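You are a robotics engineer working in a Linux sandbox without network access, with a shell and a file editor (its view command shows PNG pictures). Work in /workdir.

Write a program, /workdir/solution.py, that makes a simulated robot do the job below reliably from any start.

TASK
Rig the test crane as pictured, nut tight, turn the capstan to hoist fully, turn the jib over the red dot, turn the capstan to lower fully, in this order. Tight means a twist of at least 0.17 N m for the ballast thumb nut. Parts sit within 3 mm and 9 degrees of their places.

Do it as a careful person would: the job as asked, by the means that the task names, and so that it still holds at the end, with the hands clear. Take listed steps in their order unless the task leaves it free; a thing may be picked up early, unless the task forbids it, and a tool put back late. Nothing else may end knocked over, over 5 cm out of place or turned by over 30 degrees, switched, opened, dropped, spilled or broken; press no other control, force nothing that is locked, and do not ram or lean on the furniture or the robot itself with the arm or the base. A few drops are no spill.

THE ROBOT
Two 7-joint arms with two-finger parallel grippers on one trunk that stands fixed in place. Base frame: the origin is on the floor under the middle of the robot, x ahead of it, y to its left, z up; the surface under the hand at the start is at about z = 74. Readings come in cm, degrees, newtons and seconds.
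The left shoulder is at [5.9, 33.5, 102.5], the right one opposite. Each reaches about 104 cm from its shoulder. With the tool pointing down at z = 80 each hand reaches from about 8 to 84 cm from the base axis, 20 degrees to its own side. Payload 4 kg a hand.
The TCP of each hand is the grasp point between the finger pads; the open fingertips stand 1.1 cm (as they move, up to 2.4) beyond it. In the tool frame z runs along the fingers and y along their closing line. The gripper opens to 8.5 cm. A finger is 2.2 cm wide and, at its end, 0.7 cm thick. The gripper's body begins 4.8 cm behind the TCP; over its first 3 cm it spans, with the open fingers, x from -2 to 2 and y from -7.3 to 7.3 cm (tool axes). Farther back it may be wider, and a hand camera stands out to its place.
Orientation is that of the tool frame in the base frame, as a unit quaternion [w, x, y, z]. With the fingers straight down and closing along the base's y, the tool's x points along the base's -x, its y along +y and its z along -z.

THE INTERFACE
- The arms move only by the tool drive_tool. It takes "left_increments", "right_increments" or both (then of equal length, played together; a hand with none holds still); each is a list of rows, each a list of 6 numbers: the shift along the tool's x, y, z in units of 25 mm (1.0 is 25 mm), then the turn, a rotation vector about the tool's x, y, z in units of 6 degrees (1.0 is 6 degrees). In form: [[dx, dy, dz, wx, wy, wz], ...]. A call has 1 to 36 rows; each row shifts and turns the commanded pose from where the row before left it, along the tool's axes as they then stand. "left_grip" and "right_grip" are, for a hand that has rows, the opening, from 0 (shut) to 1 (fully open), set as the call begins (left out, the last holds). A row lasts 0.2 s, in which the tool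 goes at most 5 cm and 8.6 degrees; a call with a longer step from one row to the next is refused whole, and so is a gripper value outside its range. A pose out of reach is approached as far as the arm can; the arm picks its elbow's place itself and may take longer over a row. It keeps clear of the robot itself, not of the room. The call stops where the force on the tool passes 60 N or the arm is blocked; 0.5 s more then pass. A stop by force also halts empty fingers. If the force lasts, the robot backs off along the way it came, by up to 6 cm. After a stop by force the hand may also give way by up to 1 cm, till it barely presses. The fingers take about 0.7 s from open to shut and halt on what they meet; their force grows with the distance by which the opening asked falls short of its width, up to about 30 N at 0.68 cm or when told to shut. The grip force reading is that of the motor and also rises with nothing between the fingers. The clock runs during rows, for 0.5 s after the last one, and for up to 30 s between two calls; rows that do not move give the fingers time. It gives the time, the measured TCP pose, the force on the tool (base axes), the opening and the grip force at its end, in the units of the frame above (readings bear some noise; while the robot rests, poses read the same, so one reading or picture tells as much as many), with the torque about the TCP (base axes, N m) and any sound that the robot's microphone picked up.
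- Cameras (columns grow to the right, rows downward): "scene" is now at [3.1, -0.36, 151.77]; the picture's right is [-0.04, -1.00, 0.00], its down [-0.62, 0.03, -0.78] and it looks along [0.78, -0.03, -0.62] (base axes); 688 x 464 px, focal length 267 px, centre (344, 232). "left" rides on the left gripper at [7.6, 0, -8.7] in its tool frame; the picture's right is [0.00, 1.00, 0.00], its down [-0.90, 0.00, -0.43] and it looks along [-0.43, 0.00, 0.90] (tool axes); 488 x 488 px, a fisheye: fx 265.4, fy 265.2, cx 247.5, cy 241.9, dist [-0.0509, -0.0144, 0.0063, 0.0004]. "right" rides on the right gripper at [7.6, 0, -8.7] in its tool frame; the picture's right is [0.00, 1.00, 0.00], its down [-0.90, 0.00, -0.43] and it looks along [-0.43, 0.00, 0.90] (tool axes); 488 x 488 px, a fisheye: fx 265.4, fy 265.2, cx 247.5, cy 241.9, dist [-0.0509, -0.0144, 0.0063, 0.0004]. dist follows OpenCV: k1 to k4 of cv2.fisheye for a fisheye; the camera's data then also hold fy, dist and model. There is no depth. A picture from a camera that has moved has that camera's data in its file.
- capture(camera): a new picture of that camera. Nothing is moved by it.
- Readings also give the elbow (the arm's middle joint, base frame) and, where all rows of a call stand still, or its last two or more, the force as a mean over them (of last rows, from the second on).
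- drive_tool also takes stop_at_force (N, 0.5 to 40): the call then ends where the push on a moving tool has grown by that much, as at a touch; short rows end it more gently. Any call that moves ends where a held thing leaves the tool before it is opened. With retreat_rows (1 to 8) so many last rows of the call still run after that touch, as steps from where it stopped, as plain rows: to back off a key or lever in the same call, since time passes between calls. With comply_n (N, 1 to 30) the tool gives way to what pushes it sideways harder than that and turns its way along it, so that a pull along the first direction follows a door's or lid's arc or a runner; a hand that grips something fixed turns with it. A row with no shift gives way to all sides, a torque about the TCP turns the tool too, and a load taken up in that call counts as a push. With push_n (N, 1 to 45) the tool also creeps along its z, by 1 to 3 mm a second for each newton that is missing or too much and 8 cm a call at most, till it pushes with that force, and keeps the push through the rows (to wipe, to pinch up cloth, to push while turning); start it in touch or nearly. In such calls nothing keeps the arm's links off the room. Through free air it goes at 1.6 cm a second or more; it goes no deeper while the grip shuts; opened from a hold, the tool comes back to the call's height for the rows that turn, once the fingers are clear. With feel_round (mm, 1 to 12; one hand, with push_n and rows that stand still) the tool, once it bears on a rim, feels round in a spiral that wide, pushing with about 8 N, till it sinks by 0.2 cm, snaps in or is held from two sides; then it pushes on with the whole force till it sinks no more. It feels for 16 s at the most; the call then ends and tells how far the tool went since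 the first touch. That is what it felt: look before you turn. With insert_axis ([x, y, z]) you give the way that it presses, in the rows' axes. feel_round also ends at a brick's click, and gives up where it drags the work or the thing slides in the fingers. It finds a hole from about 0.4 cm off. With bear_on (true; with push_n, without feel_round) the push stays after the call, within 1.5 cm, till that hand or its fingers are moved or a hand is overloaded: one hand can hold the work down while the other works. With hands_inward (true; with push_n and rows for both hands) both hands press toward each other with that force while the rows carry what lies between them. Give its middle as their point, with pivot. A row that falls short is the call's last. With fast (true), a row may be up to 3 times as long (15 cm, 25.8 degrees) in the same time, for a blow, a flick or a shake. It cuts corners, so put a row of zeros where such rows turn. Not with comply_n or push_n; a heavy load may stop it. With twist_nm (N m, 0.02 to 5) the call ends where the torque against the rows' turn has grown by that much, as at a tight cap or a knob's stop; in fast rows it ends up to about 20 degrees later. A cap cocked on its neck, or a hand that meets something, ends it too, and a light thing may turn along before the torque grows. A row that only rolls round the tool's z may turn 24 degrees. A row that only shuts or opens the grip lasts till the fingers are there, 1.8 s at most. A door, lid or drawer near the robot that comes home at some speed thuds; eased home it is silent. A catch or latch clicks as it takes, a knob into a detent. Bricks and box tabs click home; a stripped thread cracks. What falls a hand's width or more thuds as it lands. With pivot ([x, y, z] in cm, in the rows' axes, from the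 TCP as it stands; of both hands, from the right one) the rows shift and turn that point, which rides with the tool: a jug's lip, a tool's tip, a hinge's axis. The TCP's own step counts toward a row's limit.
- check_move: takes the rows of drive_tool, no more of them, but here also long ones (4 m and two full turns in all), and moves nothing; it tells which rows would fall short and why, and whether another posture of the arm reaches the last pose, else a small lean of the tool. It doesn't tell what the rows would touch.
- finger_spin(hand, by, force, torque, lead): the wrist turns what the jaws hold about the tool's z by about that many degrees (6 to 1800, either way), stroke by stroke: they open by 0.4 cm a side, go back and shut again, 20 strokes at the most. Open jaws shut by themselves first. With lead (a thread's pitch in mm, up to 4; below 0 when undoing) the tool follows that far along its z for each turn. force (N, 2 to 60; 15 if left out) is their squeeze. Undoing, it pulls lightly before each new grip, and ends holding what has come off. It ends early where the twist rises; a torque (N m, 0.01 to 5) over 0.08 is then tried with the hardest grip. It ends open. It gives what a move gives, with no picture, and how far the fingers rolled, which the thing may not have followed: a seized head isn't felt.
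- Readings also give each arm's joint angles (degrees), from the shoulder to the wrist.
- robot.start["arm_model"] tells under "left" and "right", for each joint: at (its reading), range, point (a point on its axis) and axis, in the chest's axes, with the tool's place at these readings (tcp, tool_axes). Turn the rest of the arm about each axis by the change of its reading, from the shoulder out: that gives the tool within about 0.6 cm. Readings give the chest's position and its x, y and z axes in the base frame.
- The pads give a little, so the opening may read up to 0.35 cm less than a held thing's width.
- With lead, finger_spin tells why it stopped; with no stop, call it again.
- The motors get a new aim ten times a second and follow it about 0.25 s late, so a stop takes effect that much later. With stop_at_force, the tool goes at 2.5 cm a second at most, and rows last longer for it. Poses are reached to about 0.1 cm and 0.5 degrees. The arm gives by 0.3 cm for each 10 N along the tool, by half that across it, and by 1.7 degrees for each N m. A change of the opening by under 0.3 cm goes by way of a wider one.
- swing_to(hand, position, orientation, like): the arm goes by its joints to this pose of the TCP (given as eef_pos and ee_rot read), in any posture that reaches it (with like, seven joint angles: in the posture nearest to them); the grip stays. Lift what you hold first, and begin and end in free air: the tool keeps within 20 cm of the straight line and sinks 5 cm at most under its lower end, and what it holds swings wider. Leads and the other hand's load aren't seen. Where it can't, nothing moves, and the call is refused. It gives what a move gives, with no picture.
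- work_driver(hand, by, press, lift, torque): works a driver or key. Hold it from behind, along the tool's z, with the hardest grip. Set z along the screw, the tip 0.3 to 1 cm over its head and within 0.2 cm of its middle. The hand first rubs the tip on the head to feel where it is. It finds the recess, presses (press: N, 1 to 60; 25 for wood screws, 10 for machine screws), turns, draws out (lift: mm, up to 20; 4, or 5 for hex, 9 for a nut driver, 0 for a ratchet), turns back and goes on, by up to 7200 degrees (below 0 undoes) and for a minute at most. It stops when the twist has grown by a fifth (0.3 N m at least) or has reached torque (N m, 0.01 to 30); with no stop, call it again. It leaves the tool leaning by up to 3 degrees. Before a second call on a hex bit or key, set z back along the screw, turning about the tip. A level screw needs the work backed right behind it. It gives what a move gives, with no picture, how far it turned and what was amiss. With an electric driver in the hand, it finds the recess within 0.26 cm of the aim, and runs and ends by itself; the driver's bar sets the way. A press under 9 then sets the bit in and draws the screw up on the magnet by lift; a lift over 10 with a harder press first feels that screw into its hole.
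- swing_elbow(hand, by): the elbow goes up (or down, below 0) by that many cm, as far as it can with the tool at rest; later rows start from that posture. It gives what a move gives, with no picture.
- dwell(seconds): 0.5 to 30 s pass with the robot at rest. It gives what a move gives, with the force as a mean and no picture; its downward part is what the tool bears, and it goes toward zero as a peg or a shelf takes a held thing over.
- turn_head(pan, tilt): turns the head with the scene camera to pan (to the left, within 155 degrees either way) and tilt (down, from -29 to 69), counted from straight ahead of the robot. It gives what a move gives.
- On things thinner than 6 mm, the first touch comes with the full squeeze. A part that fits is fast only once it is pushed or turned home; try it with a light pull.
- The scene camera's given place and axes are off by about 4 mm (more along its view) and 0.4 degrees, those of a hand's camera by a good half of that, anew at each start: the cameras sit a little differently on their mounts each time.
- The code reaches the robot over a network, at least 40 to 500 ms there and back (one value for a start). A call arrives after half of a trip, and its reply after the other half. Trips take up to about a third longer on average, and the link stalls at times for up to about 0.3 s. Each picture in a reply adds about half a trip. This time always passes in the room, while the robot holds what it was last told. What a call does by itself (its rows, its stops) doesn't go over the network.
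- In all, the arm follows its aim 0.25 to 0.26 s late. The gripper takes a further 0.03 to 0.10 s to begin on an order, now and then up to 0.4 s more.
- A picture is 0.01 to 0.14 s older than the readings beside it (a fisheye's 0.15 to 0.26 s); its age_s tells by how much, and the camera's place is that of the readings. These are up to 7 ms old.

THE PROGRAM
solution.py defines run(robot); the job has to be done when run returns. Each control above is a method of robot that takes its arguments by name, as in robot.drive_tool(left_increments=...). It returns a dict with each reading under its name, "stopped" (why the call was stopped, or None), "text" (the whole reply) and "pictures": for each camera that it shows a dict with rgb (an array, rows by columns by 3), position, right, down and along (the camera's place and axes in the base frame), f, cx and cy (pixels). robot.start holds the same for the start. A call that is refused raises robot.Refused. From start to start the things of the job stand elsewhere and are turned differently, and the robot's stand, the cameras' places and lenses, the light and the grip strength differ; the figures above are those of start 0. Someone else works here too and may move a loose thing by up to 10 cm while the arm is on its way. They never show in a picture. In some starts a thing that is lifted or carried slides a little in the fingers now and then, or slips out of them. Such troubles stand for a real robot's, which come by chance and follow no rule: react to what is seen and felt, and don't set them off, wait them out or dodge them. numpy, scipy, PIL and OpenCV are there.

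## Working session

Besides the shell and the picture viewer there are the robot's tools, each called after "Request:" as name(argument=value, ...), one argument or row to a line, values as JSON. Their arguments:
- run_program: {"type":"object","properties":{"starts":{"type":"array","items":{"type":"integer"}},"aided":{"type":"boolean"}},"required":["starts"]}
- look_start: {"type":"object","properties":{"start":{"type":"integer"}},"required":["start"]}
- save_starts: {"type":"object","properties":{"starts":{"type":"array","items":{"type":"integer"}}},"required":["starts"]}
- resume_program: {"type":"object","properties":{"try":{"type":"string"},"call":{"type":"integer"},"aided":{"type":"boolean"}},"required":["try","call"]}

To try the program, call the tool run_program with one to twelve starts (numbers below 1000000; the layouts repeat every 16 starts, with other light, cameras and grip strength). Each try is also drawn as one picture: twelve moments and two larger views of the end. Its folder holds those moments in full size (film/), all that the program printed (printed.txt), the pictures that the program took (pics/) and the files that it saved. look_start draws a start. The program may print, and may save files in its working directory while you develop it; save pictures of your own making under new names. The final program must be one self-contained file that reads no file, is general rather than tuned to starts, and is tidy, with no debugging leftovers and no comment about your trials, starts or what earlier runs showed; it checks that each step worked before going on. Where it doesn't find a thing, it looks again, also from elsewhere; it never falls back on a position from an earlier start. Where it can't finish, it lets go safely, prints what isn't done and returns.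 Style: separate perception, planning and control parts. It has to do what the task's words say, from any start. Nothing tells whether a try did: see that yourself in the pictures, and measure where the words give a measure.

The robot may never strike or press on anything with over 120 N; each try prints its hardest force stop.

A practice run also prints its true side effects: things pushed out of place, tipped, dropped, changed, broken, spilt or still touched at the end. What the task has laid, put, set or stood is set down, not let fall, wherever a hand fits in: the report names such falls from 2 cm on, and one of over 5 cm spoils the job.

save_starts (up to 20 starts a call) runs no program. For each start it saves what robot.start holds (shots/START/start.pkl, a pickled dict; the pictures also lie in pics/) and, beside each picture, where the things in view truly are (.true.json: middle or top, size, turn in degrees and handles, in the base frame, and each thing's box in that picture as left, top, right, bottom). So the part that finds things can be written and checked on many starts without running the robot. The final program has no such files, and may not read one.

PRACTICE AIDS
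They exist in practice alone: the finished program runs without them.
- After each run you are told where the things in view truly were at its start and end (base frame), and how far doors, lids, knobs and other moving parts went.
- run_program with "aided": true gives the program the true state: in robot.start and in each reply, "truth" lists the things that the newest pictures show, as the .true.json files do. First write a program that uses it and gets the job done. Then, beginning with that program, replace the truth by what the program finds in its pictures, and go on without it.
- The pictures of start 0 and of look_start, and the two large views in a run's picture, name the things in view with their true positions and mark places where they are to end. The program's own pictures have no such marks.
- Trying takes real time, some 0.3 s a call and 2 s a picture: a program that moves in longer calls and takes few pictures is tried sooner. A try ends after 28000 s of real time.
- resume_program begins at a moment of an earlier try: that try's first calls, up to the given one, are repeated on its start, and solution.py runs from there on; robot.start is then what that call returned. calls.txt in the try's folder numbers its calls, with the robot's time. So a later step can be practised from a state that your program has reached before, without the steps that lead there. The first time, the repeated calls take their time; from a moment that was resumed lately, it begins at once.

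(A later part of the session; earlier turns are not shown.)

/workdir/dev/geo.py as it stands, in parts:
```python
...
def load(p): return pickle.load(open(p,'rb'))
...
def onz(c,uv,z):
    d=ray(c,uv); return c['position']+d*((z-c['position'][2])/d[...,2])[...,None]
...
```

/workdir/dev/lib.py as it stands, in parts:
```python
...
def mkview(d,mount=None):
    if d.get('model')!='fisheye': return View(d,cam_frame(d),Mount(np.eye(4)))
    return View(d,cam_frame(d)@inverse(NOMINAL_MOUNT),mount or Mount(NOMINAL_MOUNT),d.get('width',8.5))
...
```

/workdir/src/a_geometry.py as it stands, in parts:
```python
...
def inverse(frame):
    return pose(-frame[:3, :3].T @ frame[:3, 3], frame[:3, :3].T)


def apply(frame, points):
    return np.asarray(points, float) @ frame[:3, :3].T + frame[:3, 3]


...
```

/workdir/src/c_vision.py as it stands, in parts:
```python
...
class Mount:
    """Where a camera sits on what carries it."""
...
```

View /workdir/pics/c.png

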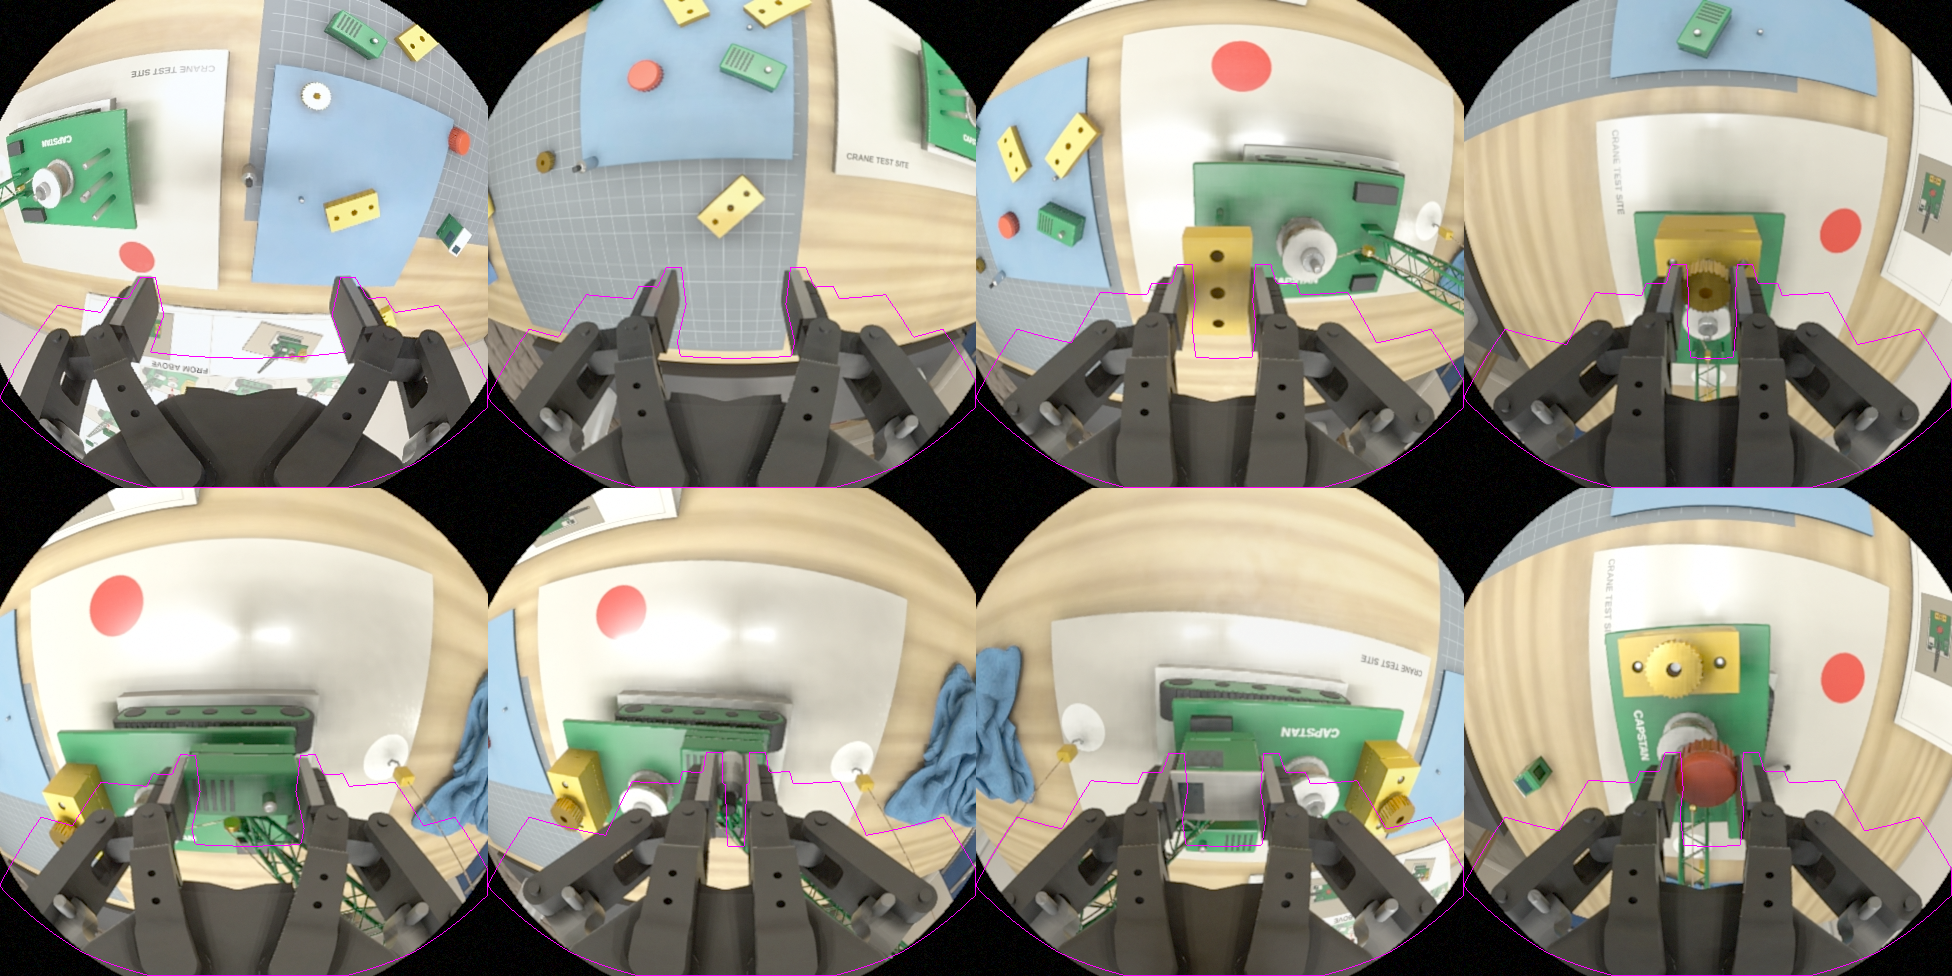

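```bash
cd /workdir; cat > dev/tmp.py <<'E'
exec(open('/workdir/dev/lib.py').read())
store=pickle.load(open('dev/store.pkl','rb'))
for run,uv in (('runs/007_start10',(302,201)),('runs/007_start11',(302,199)),('runs/007_start13',(302,200)),('runs/007_start7',(302,196))):
    c,s,b,l,mr,ml=store[run];d=geo.load(run+'/s2.pkl');v=mkview(d,Mount(ml));F=v.frame
    d['position']=F[:3,3];d['right'],d['down'],d['along']=F[:3,:3].T
    print(apply(inverse(b),geo.onz(d,uv,75.3)).round(1))
A=[]
for s in list(range(32))+[36,37,38,52]:
    st=geo.load(f'shots/{s}/start.pkl')
    for h in('left','right'):
        j=np.array(st[h+'_joint angles'])
        if max(abs(j[[0,2,4]]))>65 or j[6]<100: print(s,h,j.round().tolist(),st[h+'_eef_pos'],st[h+'_elbow'])
    A.append(np.r_[st['left_eef_pos'],st['right_eef_pos'],st['chest position'],st['arm_model']['left']['point'][1]])
print(np.min(A,0),np.max(A,0))
E
python3 dev/tmp.py; grep -h "roll\|spin\|push" runs/011_start4/printed.txt | head -14 | cut -c1-330; grep -h "nut" runs/011_start4/printed.txt | tail -14 | cut -c1-120
```

```text
[ 0.4 -6.5  1.4]
[ 0.2 -6.5  1.5]
[ 0.2 -6.4  1.4]
[ 0.2 -6.7  1.5]
2 left [-46.0, 24.0, 0.0, 82.0, 0.0, 74.0, -134.0] [38.81, 67.08, 101.24] [17.52, 45.63, 140.94]
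3 right [-30.0, 30.0, -68.0, 80.0, 28.0, 88.0, 144.0] [48.31, -24.88, 107.76] [23.35, -43.94, 139.1]
4 right [-43.0, 33.0, -68.0, 92.0, 32.0, 76.0, 151.0] [48.37, -33.71, 99.7] [22.02, -49.25, 137.9]
5 right [40.0, 36.0, 80.0, 91.0, -36.0, 84.0, -137.0] [49.54, -38.44, 101.15] [26.43, -17.35, 136.02]
6 right [27.0, 31.0, 56.0, 83.0, -26.0, 79.0, -150.0] [53.12, -38.61, 101.3] [25.67, -23.99, 138.17]
8 left [-27.0, 32.0, -69.0, 80.0, 30.0, 88.0, 140.0] [49.04, 23.43, 106.51] [25.08, 43.83, 138.52]
11 right [-37.0, 39.0, -67.0, 82.0, 36.0, 81.0, 150.0] [53.13, -33.32, 100.13] [26.49, -49.48, 135.28]
18 left [-33.0, 45.0, -74.0, 82.0, 43.0, 85.0, 140.0] [53.71, 29.11, 99.55] [29.91, 49.43, 132.78]
19 right [-40.0, 34.0, -80.0, 86.0, 33.0, 88.0, 140.0] [46.68, -27.82, 106.37] [22.91, -48.18, 137.93]
20 right [119.0, -33.0, 82.0, 90.0, 33.0, 94.0, 144.0] [43.02, -33.27, 109.73] [17.77, -52.11, 137.67]
21 right [-45.0, 32.0, -83.0, 85.0, 32.0, 90.0, 143.0] [45.52, -29.68, 108.09] [20.67, -48.96, 138.46]
22 right [-46.0, 35.0, -86.0, 89.0, 35.0, 89.0, 140.0] [45.3, -30.04, 105.91] [21.6, -51.02, 137.27]
23 left [-32.0, 27.0, -68.0, 78.0, 25.0, 90.0, 147.0] [47.48, 26.43, 109.72] [21.34, 43.89, 140.11]
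25 right [-45.0, 34.0, -85.0, 88.0, 34.0, 89.0, 140.0] [45.56, -29.62, 106.33] [21.96, -50.41, 137.45]
27 right [30.0, 27.0, 53.0, 85.0, -21.0, 78.0, -156.0] [51.6, -35.62, 102.43] [23.33, -24.06, 139.76]
30 left [-38.0, 29.0, -70.0, 89.0, 28.0, 81.0, 145.0] [46.58, 28.04, 103.96] [21.03, 46.17, 139.33]
36 right [120.0, -39.0, 78.0, 94.0, 38.0, 94.0, 138.0] [42.78, -33.58, 107.25] [19.67, -54.73, 135.77]
37 right [24.0, 42.0, 64.0, 75.0, -38.0, 85.0, -143.0] [58.08, -40.39, 99.22] [32.44, -22.13, 133.24]
38 right [-51.0, 30.0, -86.0, 85.0, 30.0, 92.0, 146.0] [44.04, -31.84, 109.65] [18.35, -49.83, 139.06]
52 right [29.0, 24.0, 56.0, 89.0, -20.0, 78.0, -151.0] [48.7, -39.49, 102.94] [21.54, -25.15, 140.94]
[ 3.8810e+01  5.7900e+00  9.8900e+01  4.1330e+01 -4.0390e+01  9.9220e+01
 -2.0000e-02 -2.0000e-02  1.0245e+02  5.6100e+00  3.3370e+01  0.0000e+00] [ 5.3850e+01  6.7080e+01  1.0972e+02  5.8080e+01 -1.1630e+01  1.0982e+02
  2.0000e-02  2.0000e-02  1.0250e+02  6.1900e+00  3.3540e+01  0.0000e+00]
147.5 r push 3 {} [57.49, -13.63, 87.68] err [0.0, 0.0, 0.0, 0.0, 0.0, 0.0] F [0.6, 0.9, 5.2] M [-0.02, 0.06, 0.03] w 2.35 j7 48.5 
149.7 r roll [57.38, -13.55, 87.63] err [-0.11, 0.08, -0.05, 0.34, 0.13, -60.19] F [-2.3, 0.4, 2.7] M [-0.04, 0.0, 0.02] w 2.35 j7 -2.7 
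151.9 r roll [57.4, -13.44, 87.62] err [-0.09, 0.19, -0.06, 0.44, 0.1, -120.34] F [-1.0, 4.2, 0.0] M [0.0, 0.01, 0.03] w 2.35 j7 -53.8 
154.1 r roll [57.48, -13.4, 87.61] err [-0.01, 0.23, -0.07, -0.89, -0.64, 180.0] F [0.2, 3.7, 2.4] M [0.05, 0.06, 0.02] w 2.35 j7 -104.1 
168.4 r spin [57.41, -13.47, 87.46] err [-0.11, 0.14, 0.06, 0.29, 0.29, -120.16] F [-0.2, -0.2, 0.0] M [-0.01, -0.02, 0.02] w 3.58 j7 -49.4 fingers rolled: 120.0|strokes: 2
199.4 r spin [57.47, -13.46, 87.45] err [-0.05, 0.15, 0.05, 0.2, 0.59, -119.8] F [-0.1, -0.1, -0.5] M [0.02, 0.02, -0.01] w 3.58 j7 -47.4 fingers rolled: 360.0|strokes: 4
231.0 r spin [57.49, -13.52, 87.32] err [-0.03, 0.09, -0.08, 0.49, 0.69, -120.27] F [0.2, 0.2, -0.1] M [-0.01, -0.05, -0.01] w 3.58 j7 -47.0 fingers rolled: 360.0|strokes: 4
262.8 r spin [57.51, -13.54, 87.27] err [-0.01, 0.07, -0.13, 0.39, 0.98, -120.13] F [1.4, 0.1, -0.5] M [0.0, -0.02, 0.0] w 3.58 j7 -46.2 fingers rolled: 360.0|strokes: 4
294.3 r spin [57.47, -13.54, 87.17] err [-0.05, 0.07, -0.23, 1.08, 1.08, -120.74] F [0.3, 0.3, 0.1] M [-0.03, 0.01, -0.01] w 3.58 j7 -46.4 fingers rolled: 360.0|strokes: 4
326.4 r spin [57.38, -13.52, 87.13] err [-0.14, 0.09, -0.27, 1.18, 1.57, -120.62] F [0.4, 0.1, 0.1] M [0.01, -0.01, -0.01] w 3.58 j7 -45.8 fingers rolled: 360.0|strokes: 4
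340.6 r spin [57.49, -13.52, 87.08] err [-0.03, 0.09, -0.32, 0.22, -2.24, 154.92] F [-0.9, -0.1, -0.5] M [-0.01, 0.02, -0.04] w 3.58 j7 -118.0 fingers rolled: 67.0|strokes: 3|stopped: the twist at the wrist rose to the torque asked for
382.6 r push 5 {} [61.25, -24.5, 83.32] err [0.05, 0.05, -0.58, 0.23, -0.23, 0.12] F [2.3, 2.4, 2.6] M [0.05, 0.1, -0.02] w 5.0 j7 -7.0 heard: snap
384.1 r push 10 {} [61.25, -24.5, 83.32] err [0.0, 0.0, 0.0, 0.0, 0.0, 0.0] F [-0.7, 0.6, 9.8] M [0.03, 0.12, -0.02] w 5.0 j7 -7.0 
385.5 r push 15 {} [61.25, -24.5, 83.32] err [0.0, 0.0, 0.0, 0.0, 0.0, -0.11] F [-2.2, 0.8, 14.5] M [0.03, 0.06, 0.02] w 5.0 j7 -7.0 
   truth {'name': 'ballast thumb nut', 'centre': [57.5, -13.5, 86.4], 'yaw': -73.0, 'tilt': 1}
   truth {'name': 'ballast thumb nut', 'centre': [57.5, -13.5, 85.6], 'yaw': -73.0, 'tilt': 0}
   truth {'name': 'ballast thumb nut', 'centre': [57.5, -13.5, 85.6], 'yaw': -73.0, 'tilt': 0}
   truth {'name': 'ballast thumb nut', 'centre': [57.5, -13.5, 85.6], 'yaw': -133.0, 'tilt': 0}
   truth {'name': 'ballast thumb nut', 'centre': [57.5, -13.5, 85.6], 'yaw': 167.0, 'tilt': 0}
   truth {'name': 'ballast thumb nut', 'centre': [57.5, -13.5, 85.6], 'yaw': 107.0, 'tilt': 0}
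   truth {'name': 'ballast thumb nut', 'centre': [57.5, -13.5, 85.6], 'yaw': -13.0, 'tilt': 0}
   truth {'name': 'ballast thumb nut', 'centre': [57.5, -13.5, 85.5], 'yaw': -14.0, 'tilt': 0}
   truth {'name': 'ballast thumb nut', 'centre': [57.5, -13.5, 85.4], 'yaw': -15.0, 'tilt': 0}
   truth {'name': 'ballast thumb nut', 'centre': [57.5, -13.5, 85.3], 'yaw': -15.0, 'tilt': 0}
   truth {'name': 'ballast thumb nut', 'centre': [57.5, -13.5, 85.2], 'yaw': -15.0, 'tilt': 0}
   truth {'name': 'ballast thumb nut', 'centre': [57.5, -13.5, 85.1], 'yaw': -16.0, 'tilt': 0}
   truth {'name': 'ballast thumb nut', 'centre': [57.4, -13.5, 85.0], 'yaw': -101.0, 'tilt': 0}
   truth {'name': 'ballast thumb nut', 'centre': [57.4, -13.5, 85.0], 'yaw': -101.0, 'tilt': 0}
```

```bash
cd /workdir; ls; ls src dev runs | head -100; wc src/*; cat src/a_geometry.py src/b_shapes.py
```

```text
dev
pics
runs
shots
solution.py
src
start0
tab.py
dev:
V.pkl
arm0.py
base.py
cal_core.py
cal_crane.py
cal_parts.py
cal_site.py
colstat.py
e1.py
e2.py
e3.py
e4.py
e5.py
e6.py
e6lib.py
e7.py
geo.py
lib.py
show.py
store.pkl
t_cal.py
t_scan.py
t_scene.py
tmp.py

runs:
002_start1
003_start0
004_start0
005_start0
006_start0
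007_start10
007_start11
007_start13
007_start2
007_start4
007_start7
007_start8
007_start9
008_start4
009_start4
009_start6
010_start4
011_start20
011_start36
011_start4
011_start52

src:
a_geometry.py
b_shapes.py
c_vision.py
d_world.py
   85   274  2352 src/a_geometry.py
  311  1828 14584 src/b_shapes.py
  266  1741 13901 src/c_vision.py
  162   956  7671 src/d_world.py
  824  4799 38508 total
import functools
import itertools
from dataclasses import dataclass, field

import cv2
import numpy as np
from scipy import ndimage
from scipy.spatial.transform import Rotation

# =============================================================================
# Geometry. Lengths are in cm, angles in degrees, poses are 4 x 4 matrices.
# =============================================================================

X, Y, Z = np.eye(3)


def unit(v):
    v = np.asarray(v, float)
    return v / (np.linalg.norm(v, axis=-1, keepdims=True) + 1e-12)


def wrap(angle, period=360.0):
    return (angle + period / 2) % period - period / 2


def turn(rotvec):
    return Rotation.from_rotvec(np.asarray(rotvec, float), degrees=True).as_matrix()


def rotvec_of(rotation):
    return Rotation.from_matrix(rotation[:3, :3]).as_rotvec(degrees=True)


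def angle_between(a, b):
    return float(np.degrees(np.arccos(np.clip(unit(a) @ unit(b), -1, 1))))


def turn_onto(a, b):
    """The shortest turn that takes direction a to direction b."""
    axis = np.cross(a, b)
    if np.linalg.norm(axis) < 1e-9:
        axis = np.cross(a, X if abs(unit(a)[0]) < 0.9 else Y)
    return turn(unit(axis) * angle_between(a, b))


def pose(position=(0, 0, 0), rotation=None):
    result = np.eye(4)
    result[:3, 3] = position
    if rotation is not None:
        result[:3, :3] = rotation
    return result


def inverse(frame):
    return pose(-frame[:3, :3].T @ frame[:3, 3], frame[:3, :3].T)


def apply(frame, points):
    return np.asarray(points, float) @ frame[:3, :3].T + frame[:3, 3]


def nudged(frame, change):
    """The frame shifted by change[:3] and turned about its origin by change[3:]."""
    return pose(frame[:3, 3] + change[:3], turn(change[3:]) @ frame[:3, :3])


def shifted(frame, offset):
    return pose(frame[:3, 3] + offset, frame[:3, :3])


def difference(frame, reference):
    """The change that nudges the reference into the frame."""
    return np.r_[frame[:3, 3] - reference[:3, 3], rotvec_of(frame[:3, :3] @ reference[:3, :3].T)]


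def heading(vector):
    return float(np.degrees(np.arctan2(vector[1], vector[0])))


def steps(low, high, spacing):
    """Middles of equal pieces, each about as long as the spacing."""
    count = max(1, round(abs(high - low) / spacing))
    return low + (np.arange(count) + 0.5) * (high - low) / count


# =============================================================================
# Shapes of the things: solids, their outlines and their coloured surfaces.
# =============================================================================


@dataclass
class Box:
    low: tuple
    high: tuple
    colour: str = ""
    outlined: bool = True

    def blocks(self, origin, offsets):
        """Where along origin + t * offset each ray enters the box (inf if never)."""
        enter, leave = -np.inf, np.inf
        for axis in range(3):
            scale = 1 / (offsets[:, axis] + 1e-12)
            a, b = (self.low[axis] - origin[..., axis]) * scale, (self.high[axis] - origin[..., axis]) * scale
            enter, leave = np.maximum(enter, np.minimum(a, b)), np.minimum(leave, np.maximum(a, b))
        return np.where((enter < leave) & (leave > 0), enter, np.inf)

    def edges(self, spacing):
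        """Rows of point, tangent and the normals of the two faces that meet there."""
        bounds, rows = np.array([self.low, self.high], float), []
        for axis, i, j in itertools.product(range(3), range(2), range(2)):
            a, b = (axis + 1) % 3, (axis + 2) % 3
            along = steps(bounds[0, axis] + 0.1, bounds[1, axis] - 0.1, spacing)
            row = np.zeros((len(along), 4, 3))
            row[:, 0, axis], row[:, 0, a], row[:, 0, b] = along, bounds[i, a], bounds[j, b]
            row[:, 1, axis], row[:, 2, a], row[:, 3, b] = 1, 2 * i - 1, 2 * j - 1
            rows.append(row)
        return np.concatenate(rows)

    def surface(self, spacing):
        """Rows of point and normal; the normal is as long as the patch is large."""
        bounds, rows = np.array([self.low, self.high], float), []
        size = bounds[1] - bounds[0]
        for axis, side in itertools.product(range(3), range(2)):
            a, b = (axis + 1) % 3, (axis + 2) % 3
            u, v = np.meshgrid(steps(*bounds[:, a], spacing), steps(*bounds[:, b], spacing))
            row = np.zeros((u.size, 2, 3))
            row[:, 0, a], row[:, 0, b], row[:, 0, axis] = u.ravel(), v.ravel(), bounds[side, axis]
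            row[:, 1, axis] = (2 * side - 1) * size[a] * size[b] / u.size
            rows.append(row)
        return np.concatenate(rows)

    def corners(self):
        return np.array(list(itertools.product(*zip(self.low, self.high))), float)

    def contains(self, points, margin=0.0):
        return ((points > np.array(self.low) - margin) & (points < np.array(self.high) + margin)).all(-1)


@dataclass
class Cylinder:
    """An upright cylinder."""
    x: float
    y: float
    bottom: float
    top: float
    radius: float
    colour: str = ""
    outlined: bool = True

    def ring(self, count):
        angles = np.arange(count) * 2 * np.pi / count
        return np.stack([np.cos(angles), np.sin(angles), 0 * angles], -1)

    def blocks(self, origin, offsets):
        x, y, (dx, dy, dz) = origin[..., 0] - self.x, origin[..., 1] - self.y, offsets.T + 1e-12
        a, b = dx * dx + dy * dy, x * dx + y * dy
        square = b * b - a * (x * x + y * y - self.radius ** 2)
        root = np.sqrt(np.maximum(square, 0))
        low, high = (self.bottom - origin[..., 2]) / dz, (self.top - origin[..., 2]) / dz
        enter = np.maximum((-b - root) / a, np.minimum(low, high))
        leave = np.minimum((-b + root) / a, np.maximum(low, high))
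        return np.where((square > 0) & (enter < leave) & (leave > 0), enter, np.inf)

    def edges(self, spacing):
        out, rows = self.ring(max(10, round(6.3 * self.radius / spacing))), []
        for z, normal in ((self.bottom, -Z), (self.top, Z)):
            points = (self.x, self.y, z) + self.radius * out
            rows.append(np.stack([points, np.cross(Z, out), out, 0 * out + normal], 1))
        out = self.ring(24)
        lean = np.tan(np.pi / 24) * np.cross(Z, out)
        for z in steps(self.bottom + 0.05, self.top - 0.05, spacing):
            rows.append(np.stack([(self.x, self.y, z) + self.radius * out, 0 * out + Z, out + lean, out - lean], 1))
        return np.concatenate(rows)

    def surface(self, spacing):
        out, rows = self.ring(max(6, round(6.3 * self.radius / spacing))), []
        heights, radii = steps(self.bottom, self.top, spacing), steps(0, self.radius, spacing)
        area = 6.3 * self.radius * (self.top - self.bottom) / len(out) / len(heights)
        for z in heights:
            rows.append(np.stack([(self.x, self.y, z) + self.radius * out, area * out], 1))
        for radius in radii:
            out = self.ring(max(3, round(6.3 * radius / spacing)))
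            area = 6.3 * radius * self.radius / len(radii) / len(out)
            for z, normal in ((self.bottom, -Z), (self.top, Z)):
                rows.append(np.stack([(self.x, self.y, z) + radius * out, 0 * out + area * normal], 1))
        return np.concatenate(rows)

    def corners(self):
        rim = self.radius * self.ring(24)
        return np.concatenate([rim + (self.x, self.y, z) for z in (self.bottom, self.top)])

    def contains(self, points, margin=0.0):
        radial = np.hypot(points[..., 0] - self.x, points[..., 1] - self.y)
        return ((radial < self.radius + margin) & (points[..., 2] > self.bottom - margin)
                & (points[..., 2] < self.top + margin))


class Slanted:
    """A box that stands in a frame of its own."""

    def __init__(self, frame, box):
        self.frame, self.back, self.box = frame, inverse(frame), box
        self.colour, self.outlined = box.colour, box.outlined

    def carried(self, rows):
        rows = rows @ self.frame[:3, :3].T
        rows[:, 0] += self.frame[:3, 3]
        return rows

    def blocks(self, origin, offsets):
        return self.box.blocks(apply(self.back, origin), offsets @ self.frame[:3, :3])

    def edges(self, spacing):
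        return self.carried(self.box.edges(spacing))

    def surface(self, spacing):
        return self.carried(self.box.surface(spacing))

    def corners(self):
        return apply(self.frame, self.box.corners())

    def contains(self, points, margin=0.0):
        return self.box.contains(apply(self.back, points), margin)


class Shape:
    """Solids that belong together. rests are the directions that can point up when it lies still;
    period is the turn about its z after which it is the same again (0 if it is round)."""

    def __init__(self, name, solids, spacing, colour="", rests=(Z,), period=360):
        self.name, self.solids, self.spacing = name, solids, spacing
        self.colour, self.rests, self.period = colour, unit(rests), period
        self.corners = np.concatenate([solid.corners() for solid in solids])
        self.bounds = Box(self.corners.min(0), self.corners.max(0))
        self.middle = (self.bounds.low + self.bounds.high) / 2
        self.radius = np.linalg.norm(self.corners - self.middle, axis=1).max()
        self.patches, self.patch_owners = self.bare([solid.surface(1.5 * spacing) for solid in solids])
        self.colours = np.array([solid.colour for solid in solids])[self.patch_owners]
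        self.edges, self.edge_owners = self.bare([solid.edges(spacing)[:None if solid.outlined else 0]
                                                  for solid in solids])
        self.sharp = (self.edges[:, 2] * self.edges[:, 3]).sum(1) < 0.5

    def bare(self, groups):
        """The rows of all the solids that no other solid covers, and whose they are."""
        rows, owners = np.concatenate(groups), np.repeat(range(len(groups)), [len(group) for group in groups])
        outside = rows[:, 0] + 0.005 * unit(rows[:, 1] if rows.shape[1] == 2 else rows[:, 2] + rows[:, 3])
        covered = np.any([solid.contains(outside) for solid in self.solids], 0)
        return rows[~covered], owners[~covered]

    def blocks(self, origin, offsets):
        entry = self.bounds.blocks(origin, offsets)
        near = np.isfinite(entry)
        if near.any():
            entry[near] = np.min([solid.blocks(origin, offsets[near]) for solid in self.solids], 0)
        return entry

    def unhidden(self, eyes, points, owners):
        offsets = points - eyes
        offsets -= 0.06 * unit(offsets)
        return np.all([(solid.blocks(eyes, offsets) > 1) | (owners == index)
                       for index, solid in enumerate(self.solids)], 0)

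    def outline(self, eyes):
        """The edge points that show, as indices of eye and of edge, and which of them are rims."""
        points, normals = self.edges[:, 0], self.edges[:, 2:]
        facing = [eyes @ normals[:, side].T - (points * normals[:, side]).sum(1) for side in (0, 1)]
        least = np.minimum(*facing)
        rim = (np.maximum(*facing) > 0) & (least < 0)
        crease = self.sharp & (least > 0.25 * np.linalg.norm(eyes - self.middle, axis=1, keepdims=True))
        eye, edge = np.nonzero(rim | crease)
        shown = self.unhidden(eyes[eye], points[edge], self.edge_owners[edge])
        return eye[shown], edge[shown], rim[eye, edge][shown]

    def faces(self, eyes):
        """The patches that show, as indices of eye and of patch, and how large they look."""
        points, normals = self.patches[:, 0], self.patches[:, 1]
        eye, patch = np.nonzero(eyes @ normals.T > (points * normals).sum(1))
        shown = self.unhidden(eyes[eye], points[patch], self.patch_owners[patch])
        eye, patch = eye[shown], patch[shown]
        return eye, patch, (normals[patch] * unit(eyes[eye] - points[patch])).sum(1)


@dataclass(eq=False)
class Thing:
    shape: Shape
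    pose: np.ndarray

    @property
    def middle(self):
        return apply(self.pose, self.shape.middle)

    @property
    def tilt(self):
        return angle_between(self.pose[:3, 2], Z)

    @property
    def corners(self):
        return apply(self.pose, self.shape.corners)

    def blocks(self, origin, offsets):
        return self.shape.blocks(apply(inverse(self.pose), origin), offsets @ self.pose[:3, :3])

    def moved(self, change):
        """The thing shifted by change[:3] and turned about its middle by change[3:]."""
        around = pose(self.middle)
        return Thing(self.shape, nudged(around, change) @ inverse(around) @ self.pose)


def fingertip(width):
    """How far the fingertips stand beyond the TCP at this opening."""
    return min(2.39, np.sqrt(5.715 ** 2 - (width / 2 - 0.49) ** 2) - 3.234)


@functools.cache
def gripper(width):
    """The fingers at this opening and the gripper's body, in the tool frame."""
    tip, boxes = fingertip(width), [Box((-2.6, -6.6, -7.8), (2.6, 6.6, -4.6))]
    for side in (-1, 1):
        for x, inner, outer, back, front in ((1.15, 0, 0.8, 1.7, 0), (1.15, 0, 1.7, 3.8, 1.7),
                                             (2.0, -0.3, 3.2, 7.5, 3.7)):
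            y = sorted(side * (width / 2 + np.array([inner, outer])))
            boxes.append(Box((-x, y[0], tip - back), (x, y[1], tip - front)))
    return Shape("gripper", boxes, 1.0)


WRIST_BACK = 31.0
WRIST = [Cylinder(0, 0, -16, -7.8, 4.3), Cylinder(0, 0, -WRIST_BACK - 6, -16, 5.5),
         Box((0, -4, -15), (10.5, 4, -7.2))]
NOMINAL_MOUNT = pose((7.6, 0, -8.7), np.array([Y, unit([-0.9026, 0, -0.4304]), unit([-0.4304, 0, 0.9026])]).T)

TABLE = 74.0
DECK_HEIGHT = 6.68
PLATE_HEIGHT = 1.3
JIB_REACH = 14.8
CAPSTAN = np.array([-3.4, 0, 0])
STUD = np.array([-8.98, 0, 0])

# The crane's turning part: origin on the deck over the pivot, x along the jib.
CRANE = Shape("crane", [
    Box((-10.64, -5.155, -0.48), (4.94, 5.155, 0), "green"),
    Box((0.12, 3.10, 0), (3.85, 4.47, 0.74), "black"),
    Box((1.53, -4.36, 0), (3.86, -3.00, 0.72), "black"),
    Cylinder(CAPSTAN[0], 0, 0, 2.45, 1.8, outlined=False),
    Cylinder(CAPSTAN[0], 0, 2.45, 2.56, 1.8, "white"),
    Cylinder(CAPSTAN[0], 0, 2.56, 3.28, 0.684),
    Cylinder(CAPSTAN[0], 0, 3.28, 4.12, 0.265),
    Cylinder(STUD[0], 0, 0, 4.38, 0.26),
    Cylinder(STUD[0], 1.99, 0, 3.48, 0.226),
    Cylinder(STUD[0], -1.99, 0, 3.48, 0.226),
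    Box((1.0, -1.4, 0), (3.6, 1.4, 2.2), outlined=False),
    Slanted(pose((2.7, 0, 1), turn(Y * 34)), Box((-1.25, -1.3, 0), (1.25, 1.3, 22.3), outlined=False)),
], 0.3, "green")
# What stands still under it, in the same frame while the jib is at home.
SITE = Shape("test site", [
    Box((-17.5, -10, -DECK_HEIGHT), (17.5, 17, PLATE_HEIGHT - DECK_HEIGHT)),
    Box((-7, -6.5, PLATE_HEIGHT - DECK_HEIGHT), (7, 6.5, -0.5), outlined=False),
], 0.7)
WORKS = Shape("what stands on the deck", CRANE.solids[1:], 2.0)
TRACKS = Shape("tracks", [Box((-7, -6.5, PLATE_HEIGHT - DECK_HEIGHT), (7, 6.5, -0.5))], 2.0)
ROPE = Shape("rope", [Box((JIB_REACH - 0.9, -0.9, -4), (JIB_REACH + 0.9, 0.9, 19))], 0.7)
HOOK = Shape("hook block", [Box((-0.5, -0.5, -0.75), (0.5, 0.5, 0.75), "yellow")], 0.15, "yellow")
DOT = Shape("red dot", [Cylinder(0, 0, 0, 0.02, 2.35, "red")], 0.3, "red", period=0)
DOT_SURROUND = Shape("red dot", [Cylinder(0, 0, 0, 0.02, 2.9)], 2.0)
BOARD = Shape("parts board", [Box((-12.5, -10.5, 0), (12.5, 10.5, 0.6), "blue")], 0.6, "blue", period=180)
LEAFLET = Shape("leaflet", [
    Slanted(pose((-9.65, 0, 0), turn(Y * 28)), Box((0, -21, 0), (0.05, 21, 30.0), "print")),
], 1.0, "print")

SLAB = Shape("ballast slab", [
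    Box((-1.5, -2.9, 0), (1.5, 2.9, 1.2), "yellow"),
    *(Cylinder(0, y, -0.01, 1.21, radius) for y, radius in ((-2, 0.29), (0, 0.34), (2, 0.29))),
], 0.22, "yellow", rests=(Z, X, Y), period=180)
NUT = Shape("thumb nut", [
    Cylinder(0, 0, 0.55, 1.5, 1.2, "brass"),
    Cylinder(0, 0, 0, 0.55, 0.6, "brass"),
    Cylinder(0, 0, -0.01, 1.51, 0.3),
], 0.15, "brass", rests=(Z, -Z, X, (0.68, 0, 0.74)), period=0)
HOOD = Shape("engine hood", [
    Box((-2.5, -1.25, 0), (2.5, 1.25, 2.45), "green"),
    Box((-2.05, -0.86, 2.45), (-0.22, 0.86, 2.46), "striped", outlined=False),
    Cylinder(1.25, 0, 2.45, 3.2, 0.26, "not green"),
], 0.22, "green", rests=(Z, (0.21, 0, -0.98), X, -X, Y, -Y))
STACK = Shape("exhaust stack", [
    Cylinder(0, 0, 0, 2.62, 0.64, "dim"),
    Cylinder(0, 0, 2.62, 2.94, 0.45, outlined=False),
    Cylinder(0, 0, 2.94, 3.8, 0.29, "speck"),
], 0.13, "speck", rests=(Z, X), period=0)
CAB = Shape("cab", [
    Box((-1.775, -1.25, 0), (1.775, 1.25, 3.75), "green"),
    Box((-1.87, -1.33, 3.75), (1.99, 1.33, 3.97), "white"),
    Box((0.63, -0.89, 3.97), (1.69, 0.89, 3.98), "black"),
    Box((-0.2, -1.26, 2.1), (1.5, 1.26, 3.4), "not green"),
    Box((1.775, -1.0, 1.55), (1.785, 1.0, 3.45), "not green"),
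], 0.22, "green", rests=(Z, -Z, X, -X, Y, -Y))
KNOB = Shape("capstan knob", [Cylinder(0, 0, 0, 1.8, 1.48, "red")], 0.18, "red", rests=(Z, X), period=0)
PARTS = (SLAB, NUT, HOOD, STACK, CAB, KNOB)
```

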